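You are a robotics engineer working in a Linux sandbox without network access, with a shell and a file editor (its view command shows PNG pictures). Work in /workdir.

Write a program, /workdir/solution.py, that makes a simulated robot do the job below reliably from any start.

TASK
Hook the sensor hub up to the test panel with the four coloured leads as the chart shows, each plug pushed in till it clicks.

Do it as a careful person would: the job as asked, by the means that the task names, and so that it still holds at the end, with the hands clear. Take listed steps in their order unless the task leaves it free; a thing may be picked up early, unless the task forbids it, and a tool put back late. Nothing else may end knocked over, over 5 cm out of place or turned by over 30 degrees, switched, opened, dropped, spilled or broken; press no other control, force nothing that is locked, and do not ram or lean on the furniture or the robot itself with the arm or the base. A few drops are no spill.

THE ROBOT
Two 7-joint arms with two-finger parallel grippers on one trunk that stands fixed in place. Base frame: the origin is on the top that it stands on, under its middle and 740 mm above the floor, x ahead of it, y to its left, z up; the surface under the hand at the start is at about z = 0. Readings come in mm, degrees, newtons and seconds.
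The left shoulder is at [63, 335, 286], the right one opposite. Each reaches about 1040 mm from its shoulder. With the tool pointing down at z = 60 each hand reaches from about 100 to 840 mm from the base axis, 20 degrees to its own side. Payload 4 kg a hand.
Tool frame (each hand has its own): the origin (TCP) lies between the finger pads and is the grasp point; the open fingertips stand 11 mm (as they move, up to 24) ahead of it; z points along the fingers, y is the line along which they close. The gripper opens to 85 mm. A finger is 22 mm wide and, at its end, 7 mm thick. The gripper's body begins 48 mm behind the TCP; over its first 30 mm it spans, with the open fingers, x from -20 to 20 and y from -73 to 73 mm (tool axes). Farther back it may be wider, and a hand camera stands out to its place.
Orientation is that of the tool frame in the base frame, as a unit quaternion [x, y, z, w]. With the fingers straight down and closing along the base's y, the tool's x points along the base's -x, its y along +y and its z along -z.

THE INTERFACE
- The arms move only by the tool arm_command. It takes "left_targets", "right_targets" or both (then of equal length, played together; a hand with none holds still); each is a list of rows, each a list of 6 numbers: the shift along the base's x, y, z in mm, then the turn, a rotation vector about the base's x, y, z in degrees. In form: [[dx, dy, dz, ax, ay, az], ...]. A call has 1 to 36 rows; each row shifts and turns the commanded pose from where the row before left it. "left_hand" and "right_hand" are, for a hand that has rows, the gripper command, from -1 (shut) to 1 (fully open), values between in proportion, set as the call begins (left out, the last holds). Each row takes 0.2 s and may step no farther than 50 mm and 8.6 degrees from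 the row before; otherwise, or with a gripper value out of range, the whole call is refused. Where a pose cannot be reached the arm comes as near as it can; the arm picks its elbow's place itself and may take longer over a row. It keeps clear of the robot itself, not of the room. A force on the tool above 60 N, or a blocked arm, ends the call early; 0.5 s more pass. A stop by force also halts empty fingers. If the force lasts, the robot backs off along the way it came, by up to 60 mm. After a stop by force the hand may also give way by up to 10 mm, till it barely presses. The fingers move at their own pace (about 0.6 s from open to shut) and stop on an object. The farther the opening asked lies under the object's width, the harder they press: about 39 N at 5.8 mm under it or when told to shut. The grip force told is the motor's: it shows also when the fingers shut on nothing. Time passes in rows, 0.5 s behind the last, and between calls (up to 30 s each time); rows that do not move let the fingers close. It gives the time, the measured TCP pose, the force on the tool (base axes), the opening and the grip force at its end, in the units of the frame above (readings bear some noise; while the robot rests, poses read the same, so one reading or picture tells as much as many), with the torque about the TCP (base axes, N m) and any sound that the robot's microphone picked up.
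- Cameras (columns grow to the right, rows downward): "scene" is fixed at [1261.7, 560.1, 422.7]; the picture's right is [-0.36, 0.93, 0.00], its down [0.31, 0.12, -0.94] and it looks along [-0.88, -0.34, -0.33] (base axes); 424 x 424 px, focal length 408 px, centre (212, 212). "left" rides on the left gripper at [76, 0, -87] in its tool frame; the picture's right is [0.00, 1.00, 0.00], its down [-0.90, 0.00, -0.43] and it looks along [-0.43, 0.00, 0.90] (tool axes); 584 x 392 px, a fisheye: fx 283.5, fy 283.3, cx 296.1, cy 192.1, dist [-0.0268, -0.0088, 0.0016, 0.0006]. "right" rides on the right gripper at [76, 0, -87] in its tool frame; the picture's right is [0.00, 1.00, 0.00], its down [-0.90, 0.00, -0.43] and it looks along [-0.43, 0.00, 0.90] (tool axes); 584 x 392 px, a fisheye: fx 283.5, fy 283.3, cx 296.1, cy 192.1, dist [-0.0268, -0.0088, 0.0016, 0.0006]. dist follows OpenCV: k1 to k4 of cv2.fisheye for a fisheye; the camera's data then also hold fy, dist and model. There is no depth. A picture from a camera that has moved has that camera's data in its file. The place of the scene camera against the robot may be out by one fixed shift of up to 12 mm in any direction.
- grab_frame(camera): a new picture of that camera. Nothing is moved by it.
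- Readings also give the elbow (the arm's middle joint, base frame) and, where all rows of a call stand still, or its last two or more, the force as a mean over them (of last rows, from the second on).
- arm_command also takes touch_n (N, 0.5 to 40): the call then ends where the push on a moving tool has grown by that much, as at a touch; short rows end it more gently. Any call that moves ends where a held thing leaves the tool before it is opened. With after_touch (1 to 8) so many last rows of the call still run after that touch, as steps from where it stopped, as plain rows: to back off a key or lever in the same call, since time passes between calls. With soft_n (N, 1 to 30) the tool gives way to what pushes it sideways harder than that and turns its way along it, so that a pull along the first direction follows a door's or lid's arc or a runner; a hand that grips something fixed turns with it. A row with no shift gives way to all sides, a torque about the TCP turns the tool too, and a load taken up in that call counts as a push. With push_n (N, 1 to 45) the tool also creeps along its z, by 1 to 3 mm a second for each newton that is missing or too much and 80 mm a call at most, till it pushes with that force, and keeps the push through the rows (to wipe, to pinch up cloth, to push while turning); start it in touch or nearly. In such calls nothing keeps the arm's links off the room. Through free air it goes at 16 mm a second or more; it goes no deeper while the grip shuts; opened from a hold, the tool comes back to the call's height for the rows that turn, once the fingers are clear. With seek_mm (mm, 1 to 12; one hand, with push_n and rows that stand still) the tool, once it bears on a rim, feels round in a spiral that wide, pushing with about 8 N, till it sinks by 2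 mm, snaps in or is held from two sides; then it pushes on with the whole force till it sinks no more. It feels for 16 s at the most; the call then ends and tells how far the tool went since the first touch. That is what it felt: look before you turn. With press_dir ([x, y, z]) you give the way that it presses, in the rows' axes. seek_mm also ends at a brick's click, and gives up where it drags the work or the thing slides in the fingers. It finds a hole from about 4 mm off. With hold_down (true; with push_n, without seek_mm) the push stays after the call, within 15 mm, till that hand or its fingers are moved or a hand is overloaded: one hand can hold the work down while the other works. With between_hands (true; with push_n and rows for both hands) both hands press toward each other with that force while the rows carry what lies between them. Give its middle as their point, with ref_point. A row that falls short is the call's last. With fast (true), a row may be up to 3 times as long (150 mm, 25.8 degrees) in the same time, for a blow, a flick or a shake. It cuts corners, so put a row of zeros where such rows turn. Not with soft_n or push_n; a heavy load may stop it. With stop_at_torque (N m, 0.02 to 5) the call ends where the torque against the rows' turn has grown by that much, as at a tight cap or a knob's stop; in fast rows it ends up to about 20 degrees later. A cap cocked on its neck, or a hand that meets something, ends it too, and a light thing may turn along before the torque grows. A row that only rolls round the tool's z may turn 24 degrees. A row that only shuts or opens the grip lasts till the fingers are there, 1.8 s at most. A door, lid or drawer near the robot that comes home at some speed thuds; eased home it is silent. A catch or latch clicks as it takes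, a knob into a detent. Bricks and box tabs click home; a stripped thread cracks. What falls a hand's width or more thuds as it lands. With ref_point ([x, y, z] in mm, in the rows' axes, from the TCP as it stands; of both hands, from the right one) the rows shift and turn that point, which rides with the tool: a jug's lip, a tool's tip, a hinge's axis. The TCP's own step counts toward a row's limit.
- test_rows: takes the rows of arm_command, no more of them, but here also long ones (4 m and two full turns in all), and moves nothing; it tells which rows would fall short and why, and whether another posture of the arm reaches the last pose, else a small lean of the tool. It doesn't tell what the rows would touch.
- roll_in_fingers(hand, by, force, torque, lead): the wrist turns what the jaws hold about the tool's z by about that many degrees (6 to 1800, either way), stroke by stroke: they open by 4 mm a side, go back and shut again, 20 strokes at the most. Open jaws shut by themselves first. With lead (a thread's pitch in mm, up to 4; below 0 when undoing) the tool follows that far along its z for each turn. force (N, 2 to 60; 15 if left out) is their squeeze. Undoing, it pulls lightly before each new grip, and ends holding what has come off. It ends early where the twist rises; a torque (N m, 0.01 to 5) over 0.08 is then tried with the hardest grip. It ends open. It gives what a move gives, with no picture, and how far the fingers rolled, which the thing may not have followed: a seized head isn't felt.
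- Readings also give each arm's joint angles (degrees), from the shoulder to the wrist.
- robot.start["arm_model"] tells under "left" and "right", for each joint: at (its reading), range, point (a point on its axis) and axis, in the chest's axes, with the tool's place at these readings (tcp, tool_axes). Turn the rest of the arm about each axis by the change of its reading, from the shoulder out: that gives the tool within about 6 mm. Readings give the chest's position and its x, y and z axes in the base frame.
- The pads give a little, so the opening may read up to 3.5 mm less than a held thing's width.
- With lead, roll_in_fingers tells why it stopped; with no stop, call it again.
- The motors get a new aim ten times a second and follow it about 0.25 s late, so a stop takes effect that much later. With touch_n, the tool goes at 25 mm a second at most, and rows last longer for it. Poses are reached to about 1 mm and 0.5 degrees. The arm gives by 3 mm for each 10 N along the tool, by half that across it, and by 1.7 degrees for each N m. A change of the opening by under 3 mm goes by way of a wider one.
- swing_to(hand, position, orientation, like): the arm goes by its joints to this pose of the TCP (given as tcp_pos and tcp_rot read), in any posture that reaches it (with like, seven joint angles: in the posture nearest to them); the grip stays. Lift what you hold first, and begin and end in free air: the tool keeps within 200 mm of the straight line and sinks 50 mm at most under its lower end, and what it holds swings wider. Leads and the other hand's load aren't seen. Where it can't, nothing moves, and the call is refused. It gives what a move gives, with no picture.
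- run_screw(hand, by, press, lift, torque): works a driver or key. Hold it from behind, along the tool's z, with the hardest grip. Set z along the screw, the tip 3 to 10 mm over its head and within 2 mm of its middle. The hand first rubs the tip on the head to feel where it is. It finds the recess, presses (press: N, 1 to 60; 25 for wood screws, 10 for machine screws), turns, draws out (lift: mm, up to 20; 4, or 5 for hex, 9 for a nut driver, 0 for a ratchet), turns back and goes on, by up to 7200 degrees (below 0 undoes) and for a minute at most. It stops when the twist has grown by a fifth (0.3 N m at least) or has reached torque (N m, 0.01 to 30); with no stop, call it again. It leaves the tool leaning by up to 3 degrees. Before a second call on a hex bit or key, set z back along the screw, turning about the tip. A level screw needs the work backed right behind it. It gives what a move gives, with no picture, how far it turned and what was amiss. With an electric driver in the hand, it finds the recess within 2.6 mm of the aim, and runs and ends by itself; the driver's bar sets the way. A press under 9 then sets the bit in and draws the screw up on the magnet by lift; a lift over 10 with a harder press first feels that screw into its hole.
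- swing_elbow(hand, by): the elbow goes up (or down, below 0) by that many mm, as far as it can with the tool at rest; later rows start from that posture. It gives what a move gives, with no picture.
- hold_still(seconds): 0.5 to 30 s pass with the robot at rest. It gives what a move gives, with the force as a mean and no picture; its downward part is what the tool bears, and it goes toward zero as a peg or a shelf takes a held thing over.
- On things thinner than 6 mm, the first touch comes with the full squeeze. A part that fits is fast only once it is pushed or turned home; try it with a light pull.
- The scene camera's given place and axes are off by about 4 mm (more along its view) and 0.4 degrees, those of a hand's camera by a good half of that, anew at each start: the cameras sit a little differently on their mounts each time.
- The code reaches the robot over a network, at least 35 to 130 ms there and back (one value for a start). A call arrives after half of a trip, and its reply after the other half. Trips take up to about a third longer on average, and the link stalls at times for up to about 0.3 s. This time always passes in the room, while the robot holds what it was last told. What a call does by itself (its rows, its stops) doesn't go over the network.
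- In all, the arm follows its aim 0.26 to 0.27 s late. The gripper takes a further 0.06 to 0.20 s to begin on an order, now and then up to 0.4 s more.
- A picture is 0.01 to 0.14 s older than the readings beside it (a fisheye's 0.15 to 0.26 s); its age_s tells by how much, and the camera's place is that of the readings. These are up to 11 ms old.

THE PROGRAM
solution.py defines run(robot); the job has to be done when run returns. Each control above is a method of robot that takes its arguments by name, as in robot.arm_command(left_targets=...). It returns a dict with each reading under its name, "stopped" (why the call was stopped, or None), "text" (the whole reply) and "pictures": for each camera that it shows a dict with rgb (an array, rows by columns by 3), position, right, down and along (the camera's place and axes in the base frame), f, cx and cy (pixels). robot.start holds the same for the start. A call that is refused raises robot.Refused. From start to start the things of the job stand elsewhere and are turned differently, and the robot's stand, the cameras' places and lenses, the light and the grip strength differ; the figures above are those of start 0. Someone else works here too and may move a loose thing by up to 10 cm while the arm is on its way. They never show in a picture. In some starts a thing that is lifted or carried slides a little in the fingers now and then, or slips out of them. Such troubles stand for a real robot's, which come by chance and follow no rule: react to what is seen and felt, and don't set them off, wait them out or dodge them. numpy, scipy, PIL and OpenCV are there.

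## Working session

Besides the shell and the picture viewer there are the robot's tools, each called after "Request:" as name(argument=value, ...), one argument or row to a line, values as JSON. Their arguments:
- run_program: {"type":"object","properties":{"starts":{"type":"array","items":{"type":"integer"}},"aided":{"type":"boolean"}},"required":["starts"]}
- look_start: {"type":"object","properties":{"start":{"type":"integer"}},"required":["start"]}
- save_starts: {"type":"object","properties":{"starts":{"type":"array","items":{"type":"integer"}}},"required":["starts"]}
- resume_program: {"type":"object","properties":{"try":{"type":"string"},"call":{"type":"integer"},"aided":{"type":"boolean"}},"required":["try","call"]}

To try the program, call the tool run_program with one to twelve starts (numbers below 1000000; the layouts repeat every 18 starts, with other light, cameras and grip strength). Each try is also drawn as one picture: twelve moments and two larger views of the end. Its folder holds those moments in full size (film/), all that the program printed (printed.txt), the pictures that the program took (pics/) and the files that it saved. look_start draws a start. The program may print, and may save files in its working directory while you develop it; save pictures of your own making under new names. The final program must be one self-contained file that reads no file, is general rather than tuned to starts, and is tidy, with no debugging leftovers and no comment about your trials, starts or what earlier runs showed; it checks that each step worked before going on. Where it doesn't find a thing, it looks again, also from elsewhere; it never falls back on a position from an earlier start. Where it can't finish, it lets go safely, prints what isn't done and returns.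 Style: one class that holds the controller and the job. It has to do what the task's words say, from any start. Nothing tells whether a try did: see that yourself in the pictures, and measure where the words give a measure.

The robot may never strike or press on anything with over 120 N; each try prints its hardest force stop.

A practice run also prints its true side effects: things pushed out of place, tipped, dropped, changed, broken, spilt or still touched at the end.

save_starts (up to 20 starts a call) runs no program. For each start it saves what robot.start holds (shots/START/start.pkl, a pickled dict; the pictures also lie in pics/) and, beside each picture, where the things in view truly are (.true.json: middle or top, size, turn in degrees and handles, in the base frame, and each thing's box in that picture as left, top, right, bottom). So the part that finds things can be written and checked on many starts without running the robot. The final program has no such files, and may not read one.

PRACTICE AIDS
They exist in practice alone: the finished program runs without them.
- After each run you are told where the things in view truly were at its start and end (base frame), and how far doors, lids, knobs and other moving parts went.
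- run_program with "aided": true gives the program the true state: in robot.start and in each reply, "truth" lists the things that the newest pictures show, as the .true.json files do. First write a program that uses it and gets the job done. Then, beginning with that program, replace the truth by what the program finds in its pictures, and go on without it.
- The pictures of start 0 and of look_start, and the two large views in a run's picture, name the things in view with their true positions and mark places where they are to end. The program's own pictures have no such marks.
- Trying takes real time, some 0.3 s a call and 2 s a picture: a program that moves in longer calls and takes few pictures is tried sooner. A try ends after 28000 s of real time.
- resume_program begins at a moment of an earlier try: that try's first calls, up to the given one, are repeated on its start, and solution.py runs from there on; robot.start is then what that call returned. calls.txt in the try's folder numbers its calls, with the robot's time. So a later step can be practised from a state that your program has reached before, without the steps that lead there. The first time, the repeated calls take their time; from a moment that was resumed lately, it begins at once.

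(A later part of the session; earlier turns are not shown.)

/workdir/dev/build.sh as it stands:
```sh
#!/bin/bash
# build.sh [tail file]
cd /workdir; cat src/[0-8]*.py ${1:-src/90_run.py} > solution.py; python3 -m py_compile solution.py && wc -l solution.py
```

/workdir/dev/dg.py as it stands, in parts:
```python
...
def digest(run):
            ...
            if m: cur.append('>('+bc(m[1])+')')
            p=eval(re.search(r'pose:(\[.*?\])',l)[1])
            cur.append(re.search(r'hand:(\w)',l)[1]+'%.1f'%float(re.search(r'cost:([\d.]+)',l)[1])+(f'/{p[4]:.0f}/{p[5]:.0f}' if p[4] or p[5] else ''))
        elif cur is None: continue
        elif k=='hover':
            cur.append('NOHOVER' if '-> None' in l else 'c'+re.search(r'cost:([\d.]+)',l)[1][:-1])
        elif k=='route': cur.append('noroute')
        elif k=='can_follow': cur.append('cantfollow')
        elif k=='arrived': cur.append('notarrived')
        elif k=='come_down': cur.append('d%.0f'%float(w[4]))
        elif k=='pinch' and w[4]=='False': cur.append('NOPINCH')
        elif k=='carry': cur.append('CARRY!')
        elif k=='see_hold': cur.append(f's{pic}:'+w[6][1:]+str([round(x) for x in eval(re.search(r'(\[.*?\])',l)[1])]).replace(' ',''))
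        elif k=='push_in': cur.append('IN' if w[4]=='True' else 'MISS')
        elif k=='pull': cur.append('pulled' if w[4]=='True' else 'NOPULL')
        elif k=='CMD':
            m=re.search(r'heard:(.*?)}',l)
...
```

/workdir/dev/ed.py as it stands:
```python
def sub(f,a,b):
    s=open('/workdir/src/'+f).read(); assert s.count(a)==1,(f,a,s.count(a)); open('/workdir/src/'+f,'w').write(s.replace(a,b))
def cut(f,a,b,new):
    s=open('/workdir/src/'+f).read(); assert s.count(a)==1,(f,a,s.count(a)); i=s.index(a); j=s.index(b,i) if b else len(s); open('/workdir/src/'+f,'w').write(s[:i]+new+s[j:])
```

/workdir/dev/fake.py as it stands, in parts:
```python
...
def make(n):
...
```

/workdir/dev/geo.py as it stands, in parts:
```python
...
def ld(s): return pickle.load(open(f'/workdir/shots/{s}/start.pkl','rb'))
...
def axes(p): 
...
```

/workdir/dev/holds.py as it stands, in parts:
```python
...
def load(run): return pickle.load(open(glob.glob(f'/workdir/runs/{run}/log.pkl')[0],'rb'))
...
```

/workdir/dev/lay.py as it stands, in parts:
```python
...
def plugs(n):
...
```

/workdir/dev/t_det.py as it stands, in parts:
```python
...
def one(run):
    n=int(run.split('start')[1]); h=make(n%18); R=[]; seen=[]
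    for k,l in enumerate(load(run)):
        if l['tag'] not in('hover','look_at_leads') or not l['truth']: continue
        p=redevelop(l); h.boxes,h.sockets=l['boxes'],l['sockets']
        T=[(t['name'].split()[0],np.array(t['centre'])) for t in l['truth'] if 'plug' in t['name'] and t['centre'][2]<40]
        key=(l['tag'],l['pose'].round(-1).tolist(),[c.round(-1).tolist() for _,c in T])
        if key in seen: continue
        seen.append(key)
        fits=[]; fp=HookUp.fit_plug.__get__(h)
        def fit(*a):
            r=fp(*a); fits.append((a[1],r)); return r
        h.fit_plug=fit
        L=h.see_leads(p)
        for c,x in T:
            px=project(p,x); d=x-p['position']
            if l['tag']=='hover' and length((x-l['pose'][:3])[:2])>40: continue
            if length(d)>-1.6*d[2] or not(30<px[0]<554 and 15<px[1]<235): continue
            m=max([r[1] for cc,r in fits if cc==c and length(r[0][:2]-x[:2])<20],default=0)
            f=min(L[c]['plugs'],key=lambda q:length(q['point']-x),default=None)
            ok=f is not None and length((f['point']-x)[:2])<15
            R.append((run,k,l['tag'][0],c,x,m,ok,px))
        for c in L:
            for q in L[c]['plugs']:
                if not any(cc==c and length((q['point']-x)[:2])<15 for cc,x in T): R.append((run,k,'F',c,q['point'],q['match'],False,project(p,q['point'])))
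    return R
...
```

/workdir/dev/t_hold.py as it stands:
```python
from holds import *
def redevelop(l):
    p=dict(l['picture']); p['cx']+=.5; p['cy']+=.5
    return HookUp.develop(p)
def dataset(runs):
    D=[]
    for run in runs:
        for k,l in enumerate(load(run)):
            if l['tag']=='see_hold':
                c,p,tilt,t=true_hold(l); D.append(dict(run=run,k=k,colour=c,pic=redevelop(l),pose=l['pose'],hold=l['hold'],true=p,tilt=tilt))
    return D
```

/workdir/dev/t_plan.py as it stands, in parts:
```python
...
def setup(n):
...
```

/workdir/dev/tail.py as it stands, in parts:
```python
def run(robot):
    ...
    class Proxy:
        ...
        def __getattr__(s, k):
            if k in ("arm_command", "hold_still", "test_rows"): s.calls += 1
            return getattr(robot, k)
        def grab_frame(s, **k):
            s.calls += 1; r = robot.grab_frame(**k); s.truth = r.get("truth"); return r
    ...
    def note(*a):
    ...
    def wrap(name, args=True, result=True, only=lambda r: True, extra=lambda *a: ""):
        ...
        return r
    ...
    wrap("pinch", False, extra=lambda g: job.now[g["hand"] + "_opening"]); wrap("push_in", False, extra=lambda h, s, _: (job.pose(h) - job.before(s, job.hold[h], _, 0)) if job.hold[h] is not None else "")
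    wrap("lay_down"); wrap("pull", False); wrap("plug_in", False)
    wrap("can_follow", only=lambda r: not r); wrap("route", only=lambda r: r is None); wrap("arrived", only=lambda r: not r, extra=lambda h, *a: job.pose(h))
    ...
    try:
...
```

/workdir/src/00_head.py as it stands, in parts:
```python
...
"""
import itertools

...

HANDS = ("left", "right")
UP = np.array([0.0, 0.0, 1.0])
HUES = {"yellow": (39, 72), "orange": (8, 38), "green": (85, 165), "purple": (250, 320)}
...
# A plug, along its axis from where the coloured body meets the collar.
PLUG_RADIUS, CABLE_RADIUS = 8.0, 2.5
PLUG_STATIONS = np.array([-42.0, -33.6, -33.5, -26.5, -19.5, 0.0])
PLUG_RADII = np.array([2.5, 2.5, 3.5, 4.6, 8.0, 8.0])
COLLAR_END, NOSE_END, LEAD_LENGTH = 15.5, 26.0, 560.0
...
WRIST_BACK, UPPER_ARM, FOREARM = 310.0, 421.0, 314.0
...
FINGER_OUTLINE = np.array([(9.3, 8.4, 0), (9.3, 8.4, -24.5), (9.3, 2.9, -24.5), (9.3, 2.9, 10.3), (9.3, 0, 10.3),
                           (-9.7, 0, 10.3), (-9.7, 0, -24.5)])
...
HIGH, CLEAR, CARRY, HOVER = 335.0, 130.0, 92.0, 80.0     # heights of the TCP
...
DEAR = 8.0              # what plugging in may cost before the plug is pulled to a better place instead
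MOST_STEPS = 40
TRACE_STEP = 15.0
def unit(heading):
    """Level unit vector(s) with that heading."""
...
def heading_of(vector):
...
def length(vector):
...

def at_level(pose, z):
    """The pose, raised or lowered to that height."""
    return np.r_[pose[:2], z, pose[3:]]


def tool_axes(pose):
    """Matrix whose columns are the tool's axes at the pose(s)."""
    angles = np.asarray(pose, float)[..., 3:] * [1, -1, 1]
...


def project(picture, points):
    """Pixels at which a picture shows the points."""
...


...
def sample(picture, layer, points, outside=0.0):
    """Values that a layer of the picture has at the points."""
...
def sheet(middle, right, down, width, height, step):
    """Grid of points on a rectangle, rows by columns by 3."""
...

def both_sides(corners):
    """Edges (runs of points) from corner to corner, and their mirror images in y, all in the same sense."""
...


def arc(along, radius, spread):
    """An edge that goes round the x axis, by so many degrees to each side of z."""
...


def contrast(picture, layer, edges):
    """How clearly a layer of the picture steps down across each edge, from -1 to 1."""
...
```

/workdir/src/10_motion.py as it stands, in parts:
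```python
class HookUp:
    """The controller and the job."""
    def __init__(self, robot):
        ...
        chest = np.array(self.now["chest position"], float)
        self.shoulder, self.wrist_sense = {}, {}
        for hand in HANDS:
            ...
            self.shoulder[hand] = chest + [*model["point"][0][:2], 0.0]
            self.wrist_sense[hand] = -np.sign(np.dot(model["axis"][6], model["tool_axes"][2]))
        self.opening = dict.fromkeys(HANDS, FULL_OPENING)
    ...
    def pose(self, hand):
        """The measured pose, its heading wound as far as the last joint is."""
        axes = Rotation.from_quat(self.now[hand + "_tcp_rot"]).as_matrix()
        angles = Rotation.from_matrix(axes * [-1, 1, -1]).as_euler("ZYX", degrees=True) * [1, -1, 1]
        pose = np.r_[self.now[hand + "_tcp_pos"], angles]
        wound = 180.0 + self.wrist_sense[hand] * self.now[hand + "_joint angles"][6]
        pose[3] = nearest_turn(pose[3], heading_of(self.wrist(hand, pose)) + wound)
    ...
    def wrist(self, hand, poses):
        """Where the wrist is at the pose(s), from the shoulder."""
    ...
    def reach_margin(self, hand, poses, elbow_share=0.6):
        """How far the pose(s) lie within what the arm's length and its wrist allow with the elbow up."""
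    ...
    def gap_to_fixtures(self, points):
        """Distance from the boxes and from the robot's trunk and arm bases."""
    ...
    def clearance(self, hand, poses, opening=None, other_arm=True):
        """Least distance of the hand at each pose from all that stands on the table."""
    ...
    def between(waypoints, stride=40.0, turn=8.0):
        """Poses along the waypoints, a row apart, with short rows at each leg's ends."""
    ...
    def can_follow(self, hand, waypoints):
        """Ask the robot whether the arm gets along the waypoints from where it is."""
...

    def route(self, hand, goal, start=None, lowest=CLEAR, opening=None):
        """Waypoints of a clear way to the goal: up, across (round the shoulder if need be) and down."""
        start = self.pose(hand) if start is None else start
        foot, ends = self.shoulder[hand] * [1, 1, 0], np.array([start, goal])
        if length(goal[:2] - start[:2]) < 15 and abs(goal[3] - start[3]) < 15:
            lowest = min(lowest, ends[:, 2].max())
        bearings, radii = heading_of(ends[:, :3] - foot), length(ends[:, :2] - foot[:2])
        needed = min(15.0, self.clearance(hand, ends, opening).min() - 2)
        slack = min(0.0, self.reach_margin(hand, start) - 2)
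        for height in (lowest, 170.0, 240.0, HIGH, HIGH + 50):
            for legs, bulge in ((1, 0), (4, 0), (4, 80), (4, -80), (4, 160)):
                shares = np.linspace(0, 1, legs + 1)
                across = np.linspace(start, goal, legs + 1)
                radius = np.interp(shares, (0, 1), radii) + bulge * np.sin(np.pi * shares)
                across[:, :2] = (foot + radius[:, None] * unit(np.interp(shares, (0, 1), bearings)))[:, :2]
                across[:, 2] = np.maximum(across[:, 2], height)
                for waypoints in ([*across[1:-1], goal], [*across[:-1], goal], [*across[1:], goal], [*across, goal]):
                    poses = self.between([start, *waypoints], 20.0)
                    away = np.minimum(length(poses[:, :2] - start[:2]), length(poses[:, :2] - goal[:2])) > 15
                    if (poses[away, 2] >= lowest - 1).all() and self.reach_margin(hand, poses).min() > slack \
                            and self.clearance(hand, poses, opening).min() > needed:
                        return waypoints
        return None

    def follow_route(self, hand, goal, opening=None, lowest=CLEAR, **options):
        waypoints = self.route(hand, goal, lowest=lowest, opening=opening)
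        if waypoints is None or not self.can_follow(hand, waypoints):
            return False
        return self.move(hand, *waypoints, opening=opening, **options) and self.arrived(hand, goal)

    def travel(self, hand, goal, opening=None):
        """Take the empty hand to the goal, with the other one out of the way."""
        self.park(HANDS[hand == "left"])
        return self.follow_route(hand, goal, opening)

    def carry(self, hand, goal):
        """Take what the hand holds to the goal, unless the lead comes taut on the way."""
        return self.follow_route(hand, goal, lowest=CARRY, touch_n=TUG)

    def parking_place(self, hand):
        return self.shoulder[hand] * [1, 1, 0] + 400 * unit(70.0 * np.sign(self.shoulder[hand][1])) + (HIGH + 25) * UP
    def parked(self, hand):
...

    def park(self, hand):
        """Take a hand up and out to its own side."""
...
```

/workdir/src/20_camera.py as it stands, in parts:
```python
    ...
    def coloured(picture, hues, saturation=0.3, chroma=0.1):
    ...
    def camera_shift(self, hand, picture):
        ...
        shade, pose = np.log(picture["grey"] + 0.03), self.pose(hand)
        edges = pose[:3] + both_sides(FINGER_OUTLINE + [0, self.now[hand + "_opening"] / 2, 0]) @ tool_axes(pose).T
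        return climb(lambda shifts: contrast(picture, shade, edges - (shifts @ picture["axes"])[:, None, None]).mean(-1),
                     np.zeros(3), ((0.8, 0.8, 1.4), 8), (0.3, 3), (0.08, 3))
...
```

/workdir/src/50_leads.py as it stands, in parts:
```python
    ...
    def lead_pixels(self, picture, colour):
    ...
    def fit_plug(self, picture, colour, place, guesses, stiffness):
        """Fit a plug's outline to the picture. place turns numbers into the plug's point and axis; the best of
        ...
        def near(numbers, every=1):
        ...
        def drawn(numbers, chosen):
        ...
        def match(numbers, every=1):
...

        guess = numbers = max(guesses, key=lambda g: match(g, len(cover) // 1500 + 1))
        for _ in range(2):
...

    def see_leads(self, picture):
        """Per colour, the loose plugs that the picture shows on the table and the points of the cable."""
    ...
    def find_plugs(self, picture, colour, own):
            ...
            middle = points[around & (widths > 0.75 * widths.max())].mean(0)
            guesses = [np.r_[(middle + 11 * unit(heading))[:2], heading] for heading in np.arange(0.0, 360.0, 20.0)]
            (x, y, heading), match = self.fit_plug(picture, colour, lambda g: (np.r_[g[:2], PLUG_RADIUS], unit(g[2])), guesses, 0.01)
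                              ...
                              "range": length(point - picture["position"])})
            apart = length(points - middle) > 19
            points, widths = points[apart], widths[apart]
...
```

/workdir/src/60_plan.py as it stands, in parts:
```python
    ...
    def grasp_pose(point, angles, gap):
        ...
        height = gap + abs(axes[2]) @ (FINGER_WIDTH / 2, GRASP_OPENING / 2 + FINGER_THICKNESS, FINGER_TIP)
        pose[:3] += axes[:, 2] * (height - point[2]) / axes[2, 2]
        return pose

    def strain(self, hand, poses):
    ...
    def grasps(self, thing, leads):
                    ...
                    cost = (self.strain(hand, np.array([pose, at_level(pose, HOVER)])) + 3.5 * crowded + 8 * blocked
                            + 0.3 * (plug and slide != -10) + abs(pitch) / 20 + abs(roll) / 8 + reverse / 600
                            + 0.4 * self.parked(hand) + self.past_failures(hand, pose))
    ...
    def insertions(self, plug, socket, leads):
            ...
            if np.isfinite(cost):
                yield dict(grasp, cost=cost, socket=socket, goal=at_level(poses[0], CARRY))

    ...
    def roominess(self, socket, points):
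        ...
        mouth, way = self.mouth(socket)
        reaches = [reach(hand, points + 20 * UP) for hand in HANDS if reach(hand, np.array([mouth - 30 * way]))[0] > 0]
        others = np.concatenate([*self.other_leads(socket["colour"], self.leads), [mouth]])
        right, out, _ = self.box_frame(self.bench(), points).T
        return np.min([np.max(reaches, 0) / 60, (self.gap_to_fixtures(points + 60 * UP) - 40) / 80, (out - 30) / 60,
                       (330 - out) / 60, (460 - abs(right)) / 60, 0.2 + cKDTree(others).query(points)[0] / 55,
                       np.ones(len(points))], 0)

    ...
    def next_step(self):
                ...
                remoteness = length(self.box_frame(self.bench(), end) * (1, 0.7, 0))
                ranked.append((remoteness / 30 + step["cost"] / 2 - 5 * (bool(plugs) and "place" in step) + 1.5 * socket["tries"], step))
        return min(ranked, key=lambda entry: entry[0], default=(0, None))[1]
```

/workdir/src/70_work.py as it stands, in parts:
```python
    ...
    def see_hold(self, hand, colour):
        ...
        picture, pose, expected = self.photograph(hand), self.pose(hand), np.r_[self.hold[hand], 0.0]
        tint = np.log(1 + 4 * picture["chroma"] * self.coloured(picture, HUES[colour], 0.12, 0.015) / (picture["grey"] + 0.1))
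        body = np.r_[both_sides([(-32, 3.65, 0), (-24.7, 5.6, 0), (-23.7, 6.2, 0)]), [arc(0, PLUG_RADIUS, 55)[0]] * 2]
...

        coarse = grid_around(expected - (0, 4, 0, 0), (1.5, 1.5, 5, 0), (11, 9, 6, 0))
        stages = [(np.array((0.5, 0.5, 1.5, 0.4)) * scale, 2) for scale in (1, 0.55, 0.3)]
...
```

```bash
cd /workdir/dev && python3 - <<'E'
from ed import *
cut('70_work.py','''        tint = np.log''','''        coarse = grid''','''        own = picture["chroma"] * self.coloured(picture, HUES[colour], 0.12, 0.015)
        tint, shade = 2 * own / (ndimage.maximum_filter(own, 9) + 0.04), np.log(picture["grey"] + 0.03)
        reverse = abs(expected[2]) > 90

        def score(holds):
            axis = unit(180 - holds[:, 2])[:, [0, 2, 1]]
            aside = np.broadcast_to([0.0, -1.0 if reverse else 1.0, 0.0], axis.shape)
            frames = np.stack([axis, aside, np.cross(axis, aside)], 1) @ tool_axes(pose).T
            points = pose[:3] + holds[:, [0, 3, 1]] @ tool_axes(pose).T
            eyes = np.einsum("nij,nj->ni", frames, picture["position"] - points)
            parts = [(tint, contours(eyes, np.c_[PLUG_STATIONS, PLUG_RADII][2:]), 6), (tint, arc(0, PLUG_RADIUS, 55), 2),
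                     (shade, arc(COLLAR_END + 0.5, 7.5, 35), 1), (shade, contours(eyes, [(24, NOSE_RADIUS), (18, NOSE_RADIUS)]), 1)]
            seen = sum(weight * contrast(picture, layer, points[:, None, None] + edges @ frames[:, None]).mean(-1)
                       for layer, edges, weight in parts)
            return seen / 10 - 0.015 * length((holds - expected) / (6, 6, 10, 3))

''')
sub('70_work.py','(11, 9, 6, 0))','(10, 9, 8, 0))')
sub('70_work.py','< 0.5:','< 0.47:')
sub('00_head.py','''PLUG_RADIUS, CABLE_RADIUS = 8.0, 2.5
PLUG_STATIONS = np.array([-42.0, -33.6, -33.5, -26.5, -19.5, 0.0])
PLUG_RADII = np.array([2.5, 2.5, 3.5, 4.6, 8.0, 8.0])''','''PLUG_RADIUS, NOSE_RADIUS, CABLE_RADIUS = 8.0, 4.2, 2.5
PLUG_STATIONS = np.array([-42.0, -33.6, -33.5, -26.0, -19.7, 0.0])
PLUG_RADII = np.array([2.5, 2.5, 3.45, 4.85, 8.0, 8.0])''')
cut('00_head.py','def both_sides(','def arc(','''def edges_between(corners):
    """Edges (runs of points) from corner to corner."""
    return np.array([np.linspace(a, b, 12)[1:-1] for a, b in zip(corners, corners[1:])])


def both_sides(edges):
    """The edges and their mirror images in y, all in the same sense."""
    return np.concatenate([edges * [1, -1, 1], edges[..., ::-1, :]], -3)


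def contours(eyes, profile):
    """The edges that a round thing with that profile (x, radius) shows to each of the eyes above it."""
    along, radius = np.moveaxis(edges_between(profile), -1, 0)
    slope = np.gradient(radius, axis=-1) / np.gradient(along, axis=-1)
    cosine = np.clip((radius - slope * (along - eyes[:, None, None, 0])) / eyes[:, None, None, 2], -0.95, 0.95)
    return both_sides(np.stack(np.broadcast_arrays(along, radius * np.sqrt(1 - cosine ** 2), radius * cosine), -1))


''')
sub('20_camera.py','''        edges = pose[:3] + both_sides(FINGER_OUTLINE + [0, self.now[hand + "_opening"] / 2, 0]) @ tool_axes(pose).T
''','''        edges = both_sides(edges_between(FINGER_OUTLINE + [0, self.now[hand + "_opening"] / 2, 0]))
        edges = pose[:3] + edges @ tool_axes(pose).T
''')
E
./build.sh dev/tail.py; python3 t_see.py 011_start4 011_start13;  grep -h -B1 " route " ../runs/011_start3/log.txt | sed -n '1,2p;7,8p' | cut -c1-330; grep -h " route " ../runs/011_start{9,5}/log.txt | sed -n '1,3p' | cut -c1-200; grep -h "PIC 1[0-3] \|PIC 2[67] " ../runs/011_start{3,9}/log.txt; sed -n 1,10p ../runs/011_start1/log.txt | cut -c1-200
```

```text
1272 solution.py
16 p   [-0.4  2.5 16.5] -19 0.63 || 17 p   [-0.7  2.3 19.3] -18 0.59 || 18 p   [-1.1  2.5  8.5] -17 0.62 || 22 y R [ 0.   0.2 -0.7] 0 0.76 || 28 o   [ 0.1  0.1 -1.2] 0 0.59 || 36 p   [-0.3  1.8  7.5] -8 0.62 || 40 o R [-0.5  0.1 -1.5] -1 0.75 || 71 y   [ 2.  -1.2  1.6] 0 0.63 || 75 g   [ 0.2 -0.6 -0.2] 0 0.66 || 82 p R [ 1.5 -0.8  2.8] 0 0.69 || 107 g   [ 0.4 -0.3 -6.8] 7 0.63 || 7 p R [ 0.1 -0.2 -0.8] 0 0.75 || 11 g   [-1.8  2.5 -2.9] 0 0.64 || 18 o   [ -0.    1.2 -23.6] 29 0.67 || 19 o   [ 0.4 -0.1 -2.2] 20 0.7 || 20 o   [ 2.6 -2.2  8.1] 3 0.61 || 24 o R [-0.1  0.9 -1.6] 0 0.74 || 31 y R [ 0.4  0.1 -1.5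] 0 0.75 || 35 y   [ 0.6  0.5 -2.3] 0 0.63 || 39 g R [ 0.1 -0.3 -1.3] 0 0.69 || 43 p   [-0.4  1.1 -1.1] 0 0.55 || 0.2
   9.9 #6 PIC 0 locate_boxes right [358.8, -494.1, 353.5, 30.3, 20.1, -0.2]
  14.5 #8 route left [338.6, -194.6, 122.3, 45.0, 35.0, 0.0] -> None  
 409.7 #207 route left [102.0, -192.7, 80.0, 134.2, 0.0, 12.0] -> None  
--
  16.7 #8 route left [340.3, -195.2, 122.3, 45.0, 35.0, 0.0] -> None  
  16.7 #8 route left [254.3, -131.1, 152.3, 75.0, 35.0, 0.0] -> None  
  16.7 #8 route left [299.2, -159.8, 152.3, 60.0, 35.0, 0.0] -> None  
 156.9 #76 PIC 10 look_at_leads right [443.7, -462.5, 272.3, 15.2, -0.1, 0.2]
 171.2 #83 PIC 11 look_at_leads left [43.9, -103.9, 213.0, 135.0, -0.3, 0.1]
 177.8 #87 PIC 12 hover left [345.6, -251.6, 79.5, 106.6, 0.1, -0.2]
 190.8 #95 PIC 13 see_hold left [312.7, -244.3, 90.9, 45.9, -0.0, 0.0]
 392.9 #201 PIC 26 look_at_leads right [436.4, -528.1, 273.2, 194.9, -0.0, 0.0]
 402.2 #205 PIC 27 look_at_leads right [153.1, -49.7, 214.2, 404.9, 0.3, -0.1]
 156.6 #74 PIC 10 look_at_leads right [499.5, -524.2, 271.8, 74.8, -0.0, -0.4]
 162.9 #78 PIC 11 hover right [339.1, -469.4, 80.7, 138.4, 0.3, -0.1]
 196.6 #92 PIC 12 look_at_leads right [441.2, -461.5, 272.0, 15.1, 0.5, 0.2]
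 211.3 #97 PIC 13 look_at_leads right [150.7, -46.7, 211.4, 404.9, -0.3, -0.0]
 392.7 #194 PIC 26 hover right [355.9, -472.9, 81.0, 171.5, -0.0, 0.0]
 409.6 #202 PIC 27 see_hold right [491.5, -418.8, 91.8, 225.5, -0.1, 0.0]
  13.5 #6 PIC 0 locate_boxes left [523.8, 242.4, 355.2, 120.0, 19.9, 0.1]
  13.5 #7 can_follow left ([302.2, 161.1, 122.3, 135.0, 35.0, 0.0]) -> False  
  19.4 #11 PIC 1 survey_box left [337.4, 196.7, 121.3, 134.8, 35.1, -0.1]
  23.3 #15 PIC 2 survey_box left [477.0, 338.0, 123.1, 135.2, 35.0, -0.0]
  27.1 #19 PIC 3 learn_job left [310.8, 325.4, 312.3, 135.2, 35.0, -0.0]
  31.5 #23 PIC 4 look_at_leads left [586.2, 353.1, 273.4, 119.7, -0.2, -0.1]
  31.5 #24 can_follow left ([264.4, 21.9, 273.0, 120.0, 0.0, 0.0]) -> False  
  31.5 #25 can_follow left ([283.6, -27.0, 273.0, 105.0, 0.0, 0.0]) -> False  
  31.5 #26 can_follow left ([349.7, -16.0, 273.0, 0.0, 0.0, 0.0]) -> False  
  37.4 #30 PIC 5 look_at_leads left [348.7, 41.1, 273.4, 0.0, -0.0, 0.2]
```

```bash
cd /workdir/dev && cat > /tmp/a.py <<'E'
import sys; sys.path.insert(0,'/workdir/dev')
from t_plan import *
def put(h,hand,pose):
    pose=np.array(pose,float); n=h.now=dict(h.now)
    n[hand+'_tcp_pos']=pose[:3]; n[hand+'_tcp_rot']=Rotation.from_matrix(tool_axes(pose)).as_quat(); w=h.wrist(hand,pose)
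    n[hand+'_joint angles']=[0]*6+[(pose[3]-heading_of(w)-180)*h.wrist_sense[hand]]
    s=length(w); a=np.arcsin(w[2]/s)+np.arccos((UPPER_ARM**2+s*s-FOREARM**2)/(2*UPPER_ARM*s)); n[hand+'_elbow']=h.shoulder[hand]+UPPER_ARM*(np.cos(a)*unit(heading_of(w))+np.sin(a)*UP)
h=setup(3)
for hand in HANDS:
    p=np.r_[h.parking_place(hand),0,0,0]; p[3]=heading_of(h.wrist(hand,p))+180; put(h,hand,p); print(p,h.now[hand+'_elbow'].round())
for g in ([102.0, -192.7, 80.0, 134.2, 0.0, 12.0],[338.6, -194.6, 122.3, 45.0, 35.0, 0.0]):
    g=np.array(g); print(h.route('left',g,opening=28), h.clearance('left',g,28),h.clearance('left',g,28,False),h.reach_margin('left',g),[(round(h.clearance('left',at_level(g,z),28)),round(h.reach_margin('left',at_level(g,z)))) for z in(100,130,170,240)])
E
python3 /tmp/a.py; cat > /tmp/tail2.py <<'E'


def run(robot):
    job = HookUp(robot)
    print(job.now["left_joint angles"], job.now["left_elbow"], job.now["right_tcp_pos"], job.pose("left").round())
    print(job.now["arm_model"]["left"]["range"] if "arm_model" in job.now else None)
    t = robot.test_rows
    class P:
        def __getattr__(s, k): return getattr(robot, k)
        def test_rows(s, **k):
            r = t(**k); print(r["text"][:500]); return r
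    job.robot = P()
    for g in ([264.4, 21.9, 273.0, 120.0, 0.0, 0.0], [349.7, -16.0, 273.0, 0.0, 0.0, 0.0]):
        job.can_follow("left", [np.array(g)])
E
./build.sh /tmp/tail2.py; sed -n 22,27p ../runs/011_start1/calls.txt; python3 -c "
import geo
for n in (0,1,3,5,17): s=geo.ld(n); print(n,s['left_joint angles'],s['right_joint angles'])
print(s['arm_model']['left']['range'])"
```

```text
[196.80805733 705.67704831 360.         250.           0.
   0.        ] [ 90. 412. 698.]
[ 196.80805733 -706.07704831  360.          110.            0.
    0.        ] [  90. -412.  698.]
None 18.60588785438196 18.60588785438196 120.92927634090512 [(18, 121), (14, 121), (4, 121), (7, 121)]
None 13.73770112112032 13.73770112112032 46.03044429341605 [(-4, 49), (20, 45), (42, 38), (41, 20)]
1214 solution.py
22 31.5 s hold_still
23 31.5 s grab_frame
24 32.0 s test_rows
25 32.0 s test_rows
26 32.1 s test_rows
27 32.2 s test_rows
0 [30.7, 13.4, 63.8, 85.8, -12.0, 88.1, -147.1] [49.6, 25.1, -0.1, 76.9, 0.0, 77.9, 130.3]
1 [119.9, -40.5, 77.6, 96.5, 39.4, 93.0, 136.4] [36.8, 17.0, -7.7, 86.7, 2.3, 76.4, 135.4]
3 [28.0, 45.1, -24.7, 43.4, 17.3, 94.0, 135.2] [0.9, 5.2, 32.6, 87.4, -2.8, 88.2, -148.3]
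5 [-1.4, 8.5, 27.4, 91.3, -4.0, 81.2, -150.8] [52.9, 27.3, 1.0, 64.1, -0.5, 88.5, 128.0]
17 [3.2, 12.0, 32.0, 92.8, -6.5, 77.0, -150.4] [40.0, 17.4, -5.0, 80.9, 1.5, 81.7, 135.0]
[[-175.0, 175.0], [-126.0, 126.0], [-175.0, 175.0], [2.0, 145.0], [-175.0, 175.0], [-117.0, 117.0], [-175.0, 175.0]]
```

Request:
resume_program(
  try="011_start1",
  call=22,
  aided=true,
)

```text
start 1: the program ran to its end; ended at 32 s after 2 calls; force stops 0; side effects: none; picture: runs/012_start1/film.png
truly, at the start (base frame, mm): green lead middle [395.0, 47.0, 4.0]; green plug middle [178.0, -101.0, 8.0], turned 147.0 degrees; green plug middle [647.0, 50.0, 8.0], turned 57.0 degrees; yellow lead middle [503.0, 97.0, 3.0]; yellow plug middle [294.0, -90.0, 8.0], turned 137.0 degrees; yellow plug middle [711.0, 284.0, 8.0], turned 147.0 degrees; purple lead middle [506.0, 216.0, 5.0]; purple plug middle [355.0, 1.0, 8.0], turned 160.0 degrees; purple plug middle [726.0, 373.0, 8.0], turned -58.0 degrees; orange lead middle [365.0, 183.0, 3.0]; orange plug middle [172.0, -20.0, 8.0], turned 143.0 degrees; orange plug middle [556.0, 388.0, 8.0], turned 154.0 degrees; hook-up chart middle [317.0, 483.0, 133.0], turned 39.0 degrees
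truly, at the end (base frame, mm): green lead middle [395.0, 47.0, 4.0]; green plug middle [178.0, -101.0, 8.0], turned 147.0 degrees; green plug middle [647.0, 50.0, 8.0], turned 57.0 degrees; yellow lead middle [503.0, 97.0, 3.0]; yellow plug middle [294.0, -90.0, 8.0], turned 137.0 degrees; yellow plug middle [711.0, 284.0, 8.0], turned 147.0 degrees; purple lead middle [506.0, 216.0, 5.0]; purple plug middle [355.0, 1.0, 8.0], turned 160.0 degrees; purple plug middle [726.0, 373.0, 8.0], turned -58.0 degrees; orange lead middle [365.0, 183.0, 3.0]; orange plug middle [172.0, -20.0, 8.0], turned 143.0 degrees; orange plug middle [556.0, 388.0, 8.0], turned 154.0 degrees; hook-up chart middle [317.0, 483.0, 133.0], turned 39.0 degrees
[141.3, -52.0, 97.6, 72.2, 51.8, 94.9, 27.7] [322.3, 523.4, 546.2] [195.7, -705.4, 358.8] [586. 353. 273. 120.  -0.  -0.]
[[-175.0, 175.0], [-126.0, 126.0], [-175.0, 175.0], [2.0, 145.0], [-175.0, 175.0], [-117.0, 117.0], [-175.0, 175.0]]
left hand would fall short: row 1 (row 1: joint 1 at its end (1 is at the shoulder); short by 6.0 mm and 0.0 degrees; another posture of the arm reaches the last pose)
left hand would fall short: row 2 (row 2: joint 1 at its end (1 is at the shoulder); short by 53.0 mm and 15.0 degrees; another posture of the arm reaches the last pose)
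```

```bash
cd /workdir/dev && python3 - <<'E'
from ed import *
cut('00_head.py','def at_level(','def tool_axes','')
sub('00_head.py','def project(','''def at_level(pose, z):
    """The pose, drawn back or advanced along the fingers to that height."""
    way = tool_axes(pose)[:, 2]
    return np.r_[pose[:3] + way * (z - pose[2]) / way[2], pose[3:]]


def project(''')
sub('00_head.py','MOST_STEPS = 40','MOST_STEPS = 60')
cut('10_motion.py','''    def route(''','''    def follow_route''','''    def route(self, hand, goal, start=None, lowest=CLEAR, opening=None):
        """Waypoints of a clear way to the goal: up, across (round the shoulder if need be) and down; None if there is none."""
        ends = np.array([self.pose(hand) if start is None else start, goal])
        highest = HIGH + 50 if lowest >= CLEAR else lowest + 80
        if length(ends[1, :2] - ends[0, :2]) < 25 and abs(ends[1, 3] - ends[0, 3]) < 25:
            lowest = min(lowest, ends[:, 2].max())
        first, last = lifted = np.array([at_level(end, max(end[2], lowest)) for end in ends])
        wanted = min(15.0, self.clearance(hand, np.r_[ends, lifted], opening).min() - 2)
        slack = min(0.0, self.reach_margin(hand, ends[0]) - 2)

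        def shortfall(vias):
            poses = self.between([ends[0], first, *vias, last, goal], 20.0)
            gaps, reach = self.clearance(hand, poses, opening), self.reach_margin(hand, poses)
            passable = gaps.min() > min(4.0, self.clearance(hand, ends, opening).min() - 2) and reach.min() > slack
            return not passable, np.maximum(wanted - gaps, 0).sum() + np.maximum(slack - reach, 0).sum()

        def arcs():
            yield np.zeros((0, 6))
            foot, shares = self.shoulder[hand] * [1, 1, 0], np.linspace(0, 1, 5)
            bearings, radii = heading_of(lifted[:, :3] - foot), length(lifted[:, :2] - foot[:2])
            for height, bulge, kept in itertools.product(np.linspace(lowest, highest, 5), (0, 80, -80, 160), (np.s_[1:-1], np.s_[:])):
                vias = np.linspace(first, last, 5)
                radius = np.interp(shares, (0, 1), radii) + bulge * np.sin(np.pi * shares)
                vias[:, :2] = (foot + radius[:, None] * unit(np.interp(shares, (0, 1), bearings)))[:, :2]
                vias[:, 2] = np.maximum(vias[:, 2], height)
                yield vias[kept]

        def nudges():
            random = np.random.default_rng(0)
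            for _ in range(300):
                vias = best[1].copy() if len(best[1]) else np.linspace(first, last, 5)[1:-1]
                vias[random.integers(len(vias)), :4] += random.normal(size=4) * (50, 50, 40, 20)
                vias[:, 2] = np.clip(vias[:, 2], lowest, highest)
                yield vias

        best = ((True, np.inf), None)
        for vias in itertools.chain(arcs(), nudges()):
            best = min(best, (shortfall(vias), vias), key=lambda entry: entry[0])
            if best[0] == (False, 0):
                break
        return None if best[0][0] else [first, *best[1], last, goal]

''')
cut('10_motion.py','''        """Take the empty hand to the goal, with''','''    def carry(''','''        """Take the empty hand to the goal, with the other one out of the way; by way of its parking place if need be."""
        self.park(HANDS[hand == "left"])
        return self.follow_route(hand, goal, opening) or (self.twisted(hand) and self.park(hand) and self.follow_route(hand, goal, opening))

''')
cut('10_motion.py','''    def park(self''',None,'''    def plain_posture(self, hand):
        """About the joint angles of a parked arm whose elbow stands over the line from shoulder to wrist."""
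        bearing = heading_of(self.wrist(hand, self.pose(hand)))
        return [float(self.shoulder_sense[hand] * bearing), 12.0, 0.0, 90.0, 0.0, 80.0, self.now[hand + "_joint angles"][6]]

    def twisted(self, hand):
        """Whether the first joint is so far from its plain angle that it may come to its end."""
        return abs(self.now[hand + "_joint angles"][0] - self.plain_posture(hand)[0]) > 60

    def park(self, hand):
        """Take a hand up and out to its own side, and untwist the arm there."""
        if self.parked(hand):
            return True
        present, goal = self.pose(hand), np.r_[self.parking_place(hand), 0, 0, 0]
        goal[3] = heading_of(self.wrist(hand, goal)) + np.clip(present[3] - heading_of(self.wrist(hand, present)), 30, 330)
        if not self.follow_route(hand, goal):
            return False
        if self.twisted(hand):
            with contextlib.suppress(self.robot.Refused):
                self.now = self.robot.swing_to(hand=hand, position=list(self.now[hand + "_tcp_pos"]),
                                               orientation=list(self.now[hand + "_tcp_rot"]), like=self.plain_posture(hand))
        return True

''')
sub('00_head.py','import itertools','import contextlib\nimport itertools')
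sub('10_motion.py','self.shoulder, self.wrist_sense = {}, {}','self.shoulder, self.shoulder_sense, self.wrist_sense = {}, {}, {}')
sub('10_motion.py','''            self.wrist_sense[hand] = -np''','''            self.shoulder_sense[hand] = np.sign(model["axis"][0][2])
            self.wrist_sense[hand] = -np''')
sub('60_plan.py','''goal=at_level(poses[0], CARRY))''','''goal=np.r_[poses[0, :2], CARRY, poses[0, 3:]])''')
sub('60_plan.py','''        pose[:3] += axes[:, 2] * (height - point[2]) / axes[2, 2]
        return pose
''','''        return at_level(pose, height)
''')
sub('60_plan.py','''0.3 * (plug and slide != -10)''','''0.7 * (plug and slide != -10)''')
sub('60_plan.py','''np.array([mouth - 30 * way]))[0] > 0]''','''np.array([mouth - 66 * way]))[0] > 3]''')
sub('60_plan.py','''(self.gap_to_fixtures(points + 60 * UP) - 40) / 80, (out - 30) / 60,
                       (330''','''(self.gap_to_fixtures(points + 60 * UP) - 40) / 80,
                       (self.gap_to_fixtures(points + 270 * UP) - 35) / 40, (out - 30) / 60, (330''')
sub('60_plan.py','''(460 - abs(right)) / 60, 0.2''','''(460 - abs(right)) / 60,
                       0.2''')
sub('60_plan.py','''[0] / 55,
                       np.ones''','''[0] / 55, np.ones''')
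sub('60_plan.py','''np.max(reaches, 0) / 60''','''np.max(reaches or [np.zeros(len(points))], 0) / 60''')
sub('60_plan.py','''                ranked.append((remoteness / 30 + step["cost"] / 2 - 5 * (bool(plugs) and "place" in step) + 1.5 * socket["tries"], step))''',
'''                urgency = 5 * ("place" in step) if plugs else -5
                ranked.append((remoteness / 30 + step["cost"] / 2 - urgency + 1.5 * socket["tries"], step))''')
cut('50_leads.py','''            guesses = [np.r_[(middle''','''            apart = length''','''            guesses = np.array([np.r_[(middle + 11 * unit(heading))[:2], heading] for heading in np.arange(0.0, 360.0, 20.0)])
            fits = [self.fit_plug(picture, colour, lambda g: (np.r_[g[:2], PLUG_RADIUS], unit(g[2])), half, 0.01)
                    for half in np.split(guesses, 2)]
            (x, y, heading), match = max(fits, key=lambda fit: fit[1])
            point = np.array([x, y, PLUG_RADIUS])
            collar, nose = [sample(picture, picture["grey"], sheet(point + along * unit(heading), unit(heading), unit(heading + 90), *size, 1.0), 1.0)
                            for along, size in ((7, (8, 10)), (21, (6, 6)))]
            dark_nose = np.percentile(nose, 30) < 0.35 * np.percentile(collar, 80)
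            DBG.append((colour, point, match, np.percentile(nose, 30) / np.percentile(collar, 80)))
            if match > (0.66 if dark_nose else 0.85) and all(length(point - plug["point"]) > 18 for plug in plugs):
                plugs.append({"colour": colour, "point": point, "heading": heading, "match": match,
                              "range": length(point - picture["position"])})
''')
sub('00_head.py','HANDS = (','DBG = []\nHANDS = (')
E
./build.sh dev/tail.py; python3 /tmp/a.py | cut -c1-600; python3 t_plan.py | cut -c1-175
python3 - <<'E'
s=open('t_det.py').read()
s=s.replace("L=h.see_leads(p)","DBG.clear(); L=h.see_leads(p); R+=[(run,k,'D',c,x,m,any(cc==c and length((x-y)[:2])<15 for cc,y in T),r) for c,x,m,r in DBG]")
s+='''    D=np.array([(x[5],x[7],x[6]) for x in R if x[2]=='D'])
    for ok in(1,0): print(np.histogram2d(*D[D[:,2]==ok,:2].T,([.5,.6,.66,.72,.78,.85,1],[0,.15,.25,.35,.5,.7,9]))[0].astype(int))
'''
open('t_det.py','w').write(s)
E
OMP_NUM_THREADS=1 python3 t_det.py '011_*'; python3 t_detv.py hlF
```

```text
1315 solution.py
[196.80805733 705.67704831 360.         250.           0.
   0.        ] [ 90. 412. 698.]
[ 196.80805733 -706.07704831  360.          110.            0.
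    0.        ] [  90. -412.  698.]
[array([196.80805733, 705.67704831, 360.        , 250.        ,
        -0.        ,   0.        ]), array([426.58330396, 553.34914119, 385.        , 221.05      ,
         0.        ,   3.        ]), array([515.07110585, 271.91725648, 385.        , 192.1       ,
         0.        ,   6.        ]), array([399.84325606, -20.56312539, 385.        , 163.15      ,
         0.        ,   9.        ]), array([ 109.61920269, -185.29064914,  130.        ,  134.2       ,
          0.        ,   12.        ]), array([ 102. , -192.7,   80. ,  134.2,    0. ,   12. ])] 18.60588785438196 18.60588785438196 120.92927634090512 [(22, 122), (22, 123), (20, 125), (35, 128)]
[array([196.80805733, 705.67704831, 360.        , 250.        ,
        -0.        ,   0.        ]), array([196.80805733, 705.67704831, 360.        , 250.        ,
         0.        ,   0.        ]), array([373.82278721, 565.17744248, 321.25      , 198.75      ,
         8.75      ,   0.        ]), array([476.81584243, 357.06267264, 321.25      , 147.5       ,
        17.5       ,   0.        ]), array([486.94299103,  89.36075593, 321.25      ,  96.25      ,
        26.25      ,   0.        ]), array([ 328.1823213 , -166.39130302,  325.44600469,   34.28661254,
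         35.        ,    0.        ]), array([ 334.78756446, -198.41243554,  130.        ,   45.        ,
         35.        ,    0.        ]), array([ 338.6, -194.6,  122.3,   45. ,   35. ,    0. ])] 13.73770112112032 13.73770112112032 46.03044429341605 [(-9, 57), (23, 42), (14, 20), (-26, -61)]
 0 A  y r   0  0  0.0| y l   0  0  0.0| o r   0-12  1.5| o l   0 12  2.3| g r   0  0  0.0| g l   0  0  0.0| p ------------ | p l   0  0  0.3|  2 p [-2, 53] [-2, 263] 2.7
 1 A2 y l   0  0  3.5| y l   0  0  0.0| o l   0  0  0.0| o ------------ | g l   0  0  0.0| g l   0  0  0.0| p l   0  0  0.0| p l   0  0  0.0|  3 o [4, 46] [-76, 240] 3.8
 2 B  y l   0 12  1.5| y rR  0  0  0.3| o l   0  0  0.3| o rR  0  0  3.8| g l  15  0  0.8| g rR  0  0  0.3| p l   0-12  1.5| p rR  0  0  0.3|  2 p [-195, 64]  1.5
 3 B  y l   0 12  1.5| y rR  0  0  0.3| o l   0  0  0.0| o rR  0  0  0.3| g l   0  0  0.0| g rR  0  0  0.3| p ------------ | p rR  0  0  0.3|  3 p [1, 25] [150, 174] 5.9
 4 B  y l   0  0  0.0| y rR  0  0  0.3| o ------------ | o rR  0  0  0.3| g l  15 12  2.2| g rR  0  0  0.3| p ------------ | p rR  0-12  2.6|  4 o [-244, 22] [-244, 122] 4.0
 5 C  y lR  0  0  0.3| y r   0-12  1.5| o lR  0  0  0.3| o r   0  0  0.0| g lR  0  0  0.3| g r   0-12  1.5| p lR  0  0  3.8| p r   0  0  0.0|  2 g [-202, 138]  0.3
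 6 A  y r   0  0  0.0| y l   0  0  0.0| o r   0  0  0.0| o l   0  0  3.5| g r   0  0  3.5| g l   0  0  0.0| p l  15-12  2.7| p l   0  0  0.2|  2 p [-171, 44]  2.7
 7 B  y l   0 12  1.5| y rR  0  0  0.3| o l   0  0  1.0| o rR  0  0  0.3| g l  15  0  1.1| g rR  0  0  0.3| p l   0-12  2.2| p rR  0  0  0.3|  2 p [-156, 49]  2.2
 8 A2 y l   0  0  0.0| y l   0  0  0.3| o l   0  0  0.0| o l   0 12  3.7| g l   0  0  0.0| g l   0  0  3.5| p l   0  0  0.0| p l   0  0  0.0|  2 p [-176, 131]  0.0
 9 B  y ------------ | y rR  0  0  0.3| o l   0  0  0.7| o rR  0  0  4.3| g l   0  0  0.0| g rR  0  0  0.3| p ------------ | p rR  0  0  0.3|  3 p [243, 68] [392, 216] 7.5
10 A2 y l   0  0  0.0| y l   0 12  1.5| o l   0  0  0.0| o l   0  0  3.5| g l   0  0  0.0| g l   0  0  0.7| p l   0-12  2.3| p l   0  0  0.0|  2 y [185, 57]  1.5
11 B  y ------------ | y rR  0  0  0.3| o l   0  0  0.0| o rR  0  0  0.3| g l   0  0  0.0| g rR  0  0  0.3| p l   0  0  0.0| p rR  0  0  0.3|  3 y [91, 218] [229, 160] 4.8
12 B  y l  15  0  1.0| y rR  0-12  1.8| o l   0  0  3.5| o rR  0  0  0.3| g l   0  0  0.0| g rR  0  0  0.3| p l  15-12  3.8| p rR  0  0  0.3|  2 p [-152, 39]  3.8
13 C  y lR  0  0  0.3| y r  15  0  0.8| o lR  0  0  0.3| o r -15 12  4.2| g lR  0  0  0.3| g r   0  0  3.5| p lR  0  0  0.3| p r  15 12  2.2|  2 p [-197, 142]  0.3
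14 B  y l   0  0  0.0| y rR  0  0  0.3| o l   0  0  0.0| o rR  0  0  0.3| g l   0  0  0.2| g rR  0  0  0.3| p l   0  0  0.0| p rR  0  0  0.3|  2 o [-172, 94]  0.0
15 B  y l   0  0  0.0| y rR  0  0  3.8| o l   0-12  1.5| o rR  0  0  0.3| g ------------ | g rR  0  0  0.3| p l   0  0  0.0| p rR  0  0  0.3|  2 o [-162, 69]  1.5
16 B  y l   0  0  3.5| y rR  0  0  0.3| o ------------ | o rR  0  0  0.3| g ------------ | g rR  0  0  0.3| p l  15  0  0.8| p rR  0  0  0.3|  2 o [-7, 52] [99, 158] 5.4
17 A2 y l   0  0  3.5| y l  15  0  0.9| o ------------ | o l   0  0  0.0| g l   0  0  0.0| g l  15  0  0.8| p l   0  0  0.0| p l   0  0  0.0|  2 o [1, 56] [149, 205] 3.4
h yellow 32 found 32 [0.92 0.93 0.93 0.94]
h orange 26 found 26 [0.92 0.93 0.93 0.95]
h green 32 found 31 [0.86 0.92 0.93 0.94]
h purple 28 found 27 [0.92 0.92 0.93 0.94]
l yellow 221 found 213 [0.85 0.9  0.91 0.93]
l orange 224 found 221 [0.87 0.89 0.91 0.93]
l green 271 found 268 [0.81 0.89 0.91 0.92]
l purple 226 found 222 [0.87 0.89 0.91 0.92]
F green 1 found 0 [0.69 0.69 0.69 0.69]
[[  0   1   1   0   0   1]
 [  2   2   0   0   1   0]
 [  4   2   1   0   1   5]
 [  4   5   1   3   5   2]
 [ 17  19   3   3  11  27]
 [255 601 174 107 173 258]]
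[[ 0  2  0  0  4 22]
 [ 4  0  0  0  3 30]
 [ 1  0  0  0  2 14]
 [ 0  0  0  1  0  1]
 [ 0  0  0  0  0  6]
 [ 0  0  0  0  0  0]]
13
```

View /workdir/v/z.png

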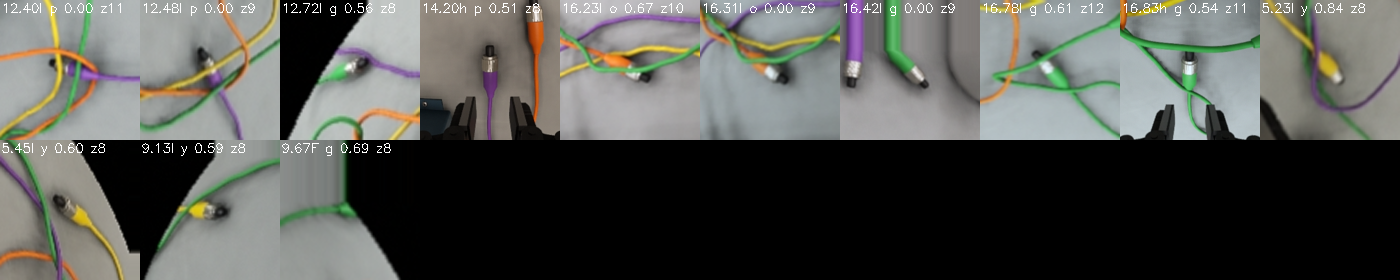

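```bash
cd /workdir/dev && python3 - <<'E'
from ed import *
cut('50_leads.py','''        guess = numbers = max(''','''    def see_leads''','''        guess = max(guesses, key=lambda g: match(g, len(cover) // 1500 + 1))
        change = np.zeros(len(guess))
        for _ in range(2):
            chosen = near(guess + change)
            change = optimize.least_squares(lambda x: np.r_[drawn(guess + x, chosen) - cover[chosen], x * stiffness],
                                            change, max_nfev=15, xtol=1e-3).x
        return guess + change, match(guess + change)

''')
sub('50_leads.py','(0.66 if dark_nose else 0.85)','(0.66 if dark_nose else 0.82)')
E
./build.sh dev/tail.py; OMP_NUM_THREADS=1 python3 t_det.py '011_*'; python3 t_detv.py hlF; python3 - <<'E'
from ed import *
cut('50_leads.py','            DBG.append','            if match >','')
sub('00_head.py','DBG = []\n','')
s=open('t_det.py').read()
s=s[:s.index("    D=np.array([(x[5]")]
i=s.index("DBG.clear()"); j=s.index("\n",i); s=s[:i]+"L=h.see_leads(p)"+s[j:]
open('t_det.py','w').write(s)
s=open('tail.py').read()
s=s.replace('''("arm_command", "hold_still", "test_rows")''','''("arm_command", "hold_still", "swing_to")''')
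s=s.replace('''        def grab_frame(s''','''        def test_rows(s, **k):
            s.calls += 1; r = robot.test_rows(**k)
            if "would fall short" in r["text"]: note("  TEST", r["text"][r["text"].find("short") + 6:][:110])
            return r
        def grab_frame(s''')
s=s.replace('''wrap("lay_down");''','''wrap("lay_down"); wrap("twisted", only=lambda r: r, extra=lambda h: job.now[h + "_joint angles"]); wrap("park", only=lambda r: not r);''')
open('tail.py','w').write(s)
s=open('dg.py').read()
s=s.replace("        elif k=='arrived'","        elif k=='twisted': cur.append('twisted')\n        elif k=='park': cur.append('NOPARK')\n        elif k=='arrived'")
open('dg.py','w').write(s)
E
./build.sh dev/tail.py
```

```text
1316 solution.py
h yellow 32 found 32 [0.92 0.93 0.93 0.94]
h orange 26 found 26 [0.92 0.93 0.93 0.95]
h green 32 found 31 [0.86 0.92 0.93 0.94]
h purple 28 found 27 [0.92 0.92 0.93 0.94]
l yellow 221 found 216 [0.85 0.9  0.91 0.93]
l orange 224 found 221 [0.87 0.89 0.91 0.93]
l green 271 found 268 [0.81 0.89 0.91 0.92]
l purple 226 found 222 [0.87 0.89 0.91 0.92]
F green 1 found 0 [0.69 0.69 0.69 0.69]
[[  0   1   1   0   0   1]
 [  2   2   0   0   1   0]
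 [  4   2   1   0   1   5]
 [  5   5   1   3   5   2]
 [ 19  15   3   3  11  26]
 [255 602 174 107 174 258]]
[[ 0  2  0  0  3 24]
 [ 4  0  0  1  2 29]
 [ 1  0  0  0  2 14]
 [ 0  0  0  1  0  1]
 [ 0  0  0  0  0  6]
 [ 0  0  0  0  0  0]]
13
1318 solution.py
```

```bash
cd /workdir/dev && cat > /tmp/a.py <<'E'
import sys; sys.path.insert(0,'/workdir/dev')
from t_hold import *
for n,k,c in ((14,20,'purple'),):
    l=load(f'011_start{n}')[k]; h=make(n); p=redevelop(l); h.boxes,h.sockets=l['boxes'],l['sockets']
    fp=HookUp.fit_plug.__get__(h)
    def fit(*a):
        r=fp(*a)
        if a[1]==c: print(n,k,a[1],a[3][0].round(),r[0].round(),round(r[1],2), [(g[2],round(fp(a[0],a[1],a[2],[g],a[4])[1],2),round(fp(a[0],a[1],a[2],[g],1e4)[1],2)) for g in a[3]])
        return r
    h.fit_plug=fit; h.see_leads(p)
    print([(t['name'][0],t['centre']) for t in l['truth'] if 'plug' in t['name'] and c in t['name']],l['pose'])
    im=p['rgb'][...,::-1].copy(); im2=im.copy(); im2[h.lead_pixels(p,c)]=255; cv2.imwrite('/workdir/v/z.png',np.hstack([im,im2])[:300])
E
python3 /tmp/a.py | sed 's/np.float64//g'
```

```text
14 20 purple [ 569. -461.    0.] [ 547. -452.  139.] 0.61 [((0.0), (0.55), (0.48)), ((20.0), (0.5), (0.46)), ((40.0), (0.46), (0.41)), ((60.0), (0.42), (0.4)), ((80.0), (0.48), (0.44)), ((100.0), (0.58), (0.49)), ((120.0), (0.61), (0.54)), ((140.0), (0.61), (0.59)), ((160.0), (0.6), (0.51))]
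14 20 purple [ 547. -461.  180.] [ 558. -475.  272.] 0.51 [((180.0), (0.55), (0.47)), ((200.0), (0.45), (0.43)), ((220.0), (0.44), (0.4)), ((240.0), (0.48), (0.43)), ((260.0), (0.51), (0.46)), ((280.0), (0.67), (0.48)), ((300.0), (0.92), (0.54)), ((320.0), (0.92), (0.69)), ((340.0), (0.92), (0.51))]
[('p', [352.0, -205.0, 53.0]), ('p', [569.0, -471.0, 8.0])] [ 5.58200000e+02 -4.64700000e+02  8.20000000e+01  1.36311888e+02
  2.12773489e-01  8.52932448e-02]
```

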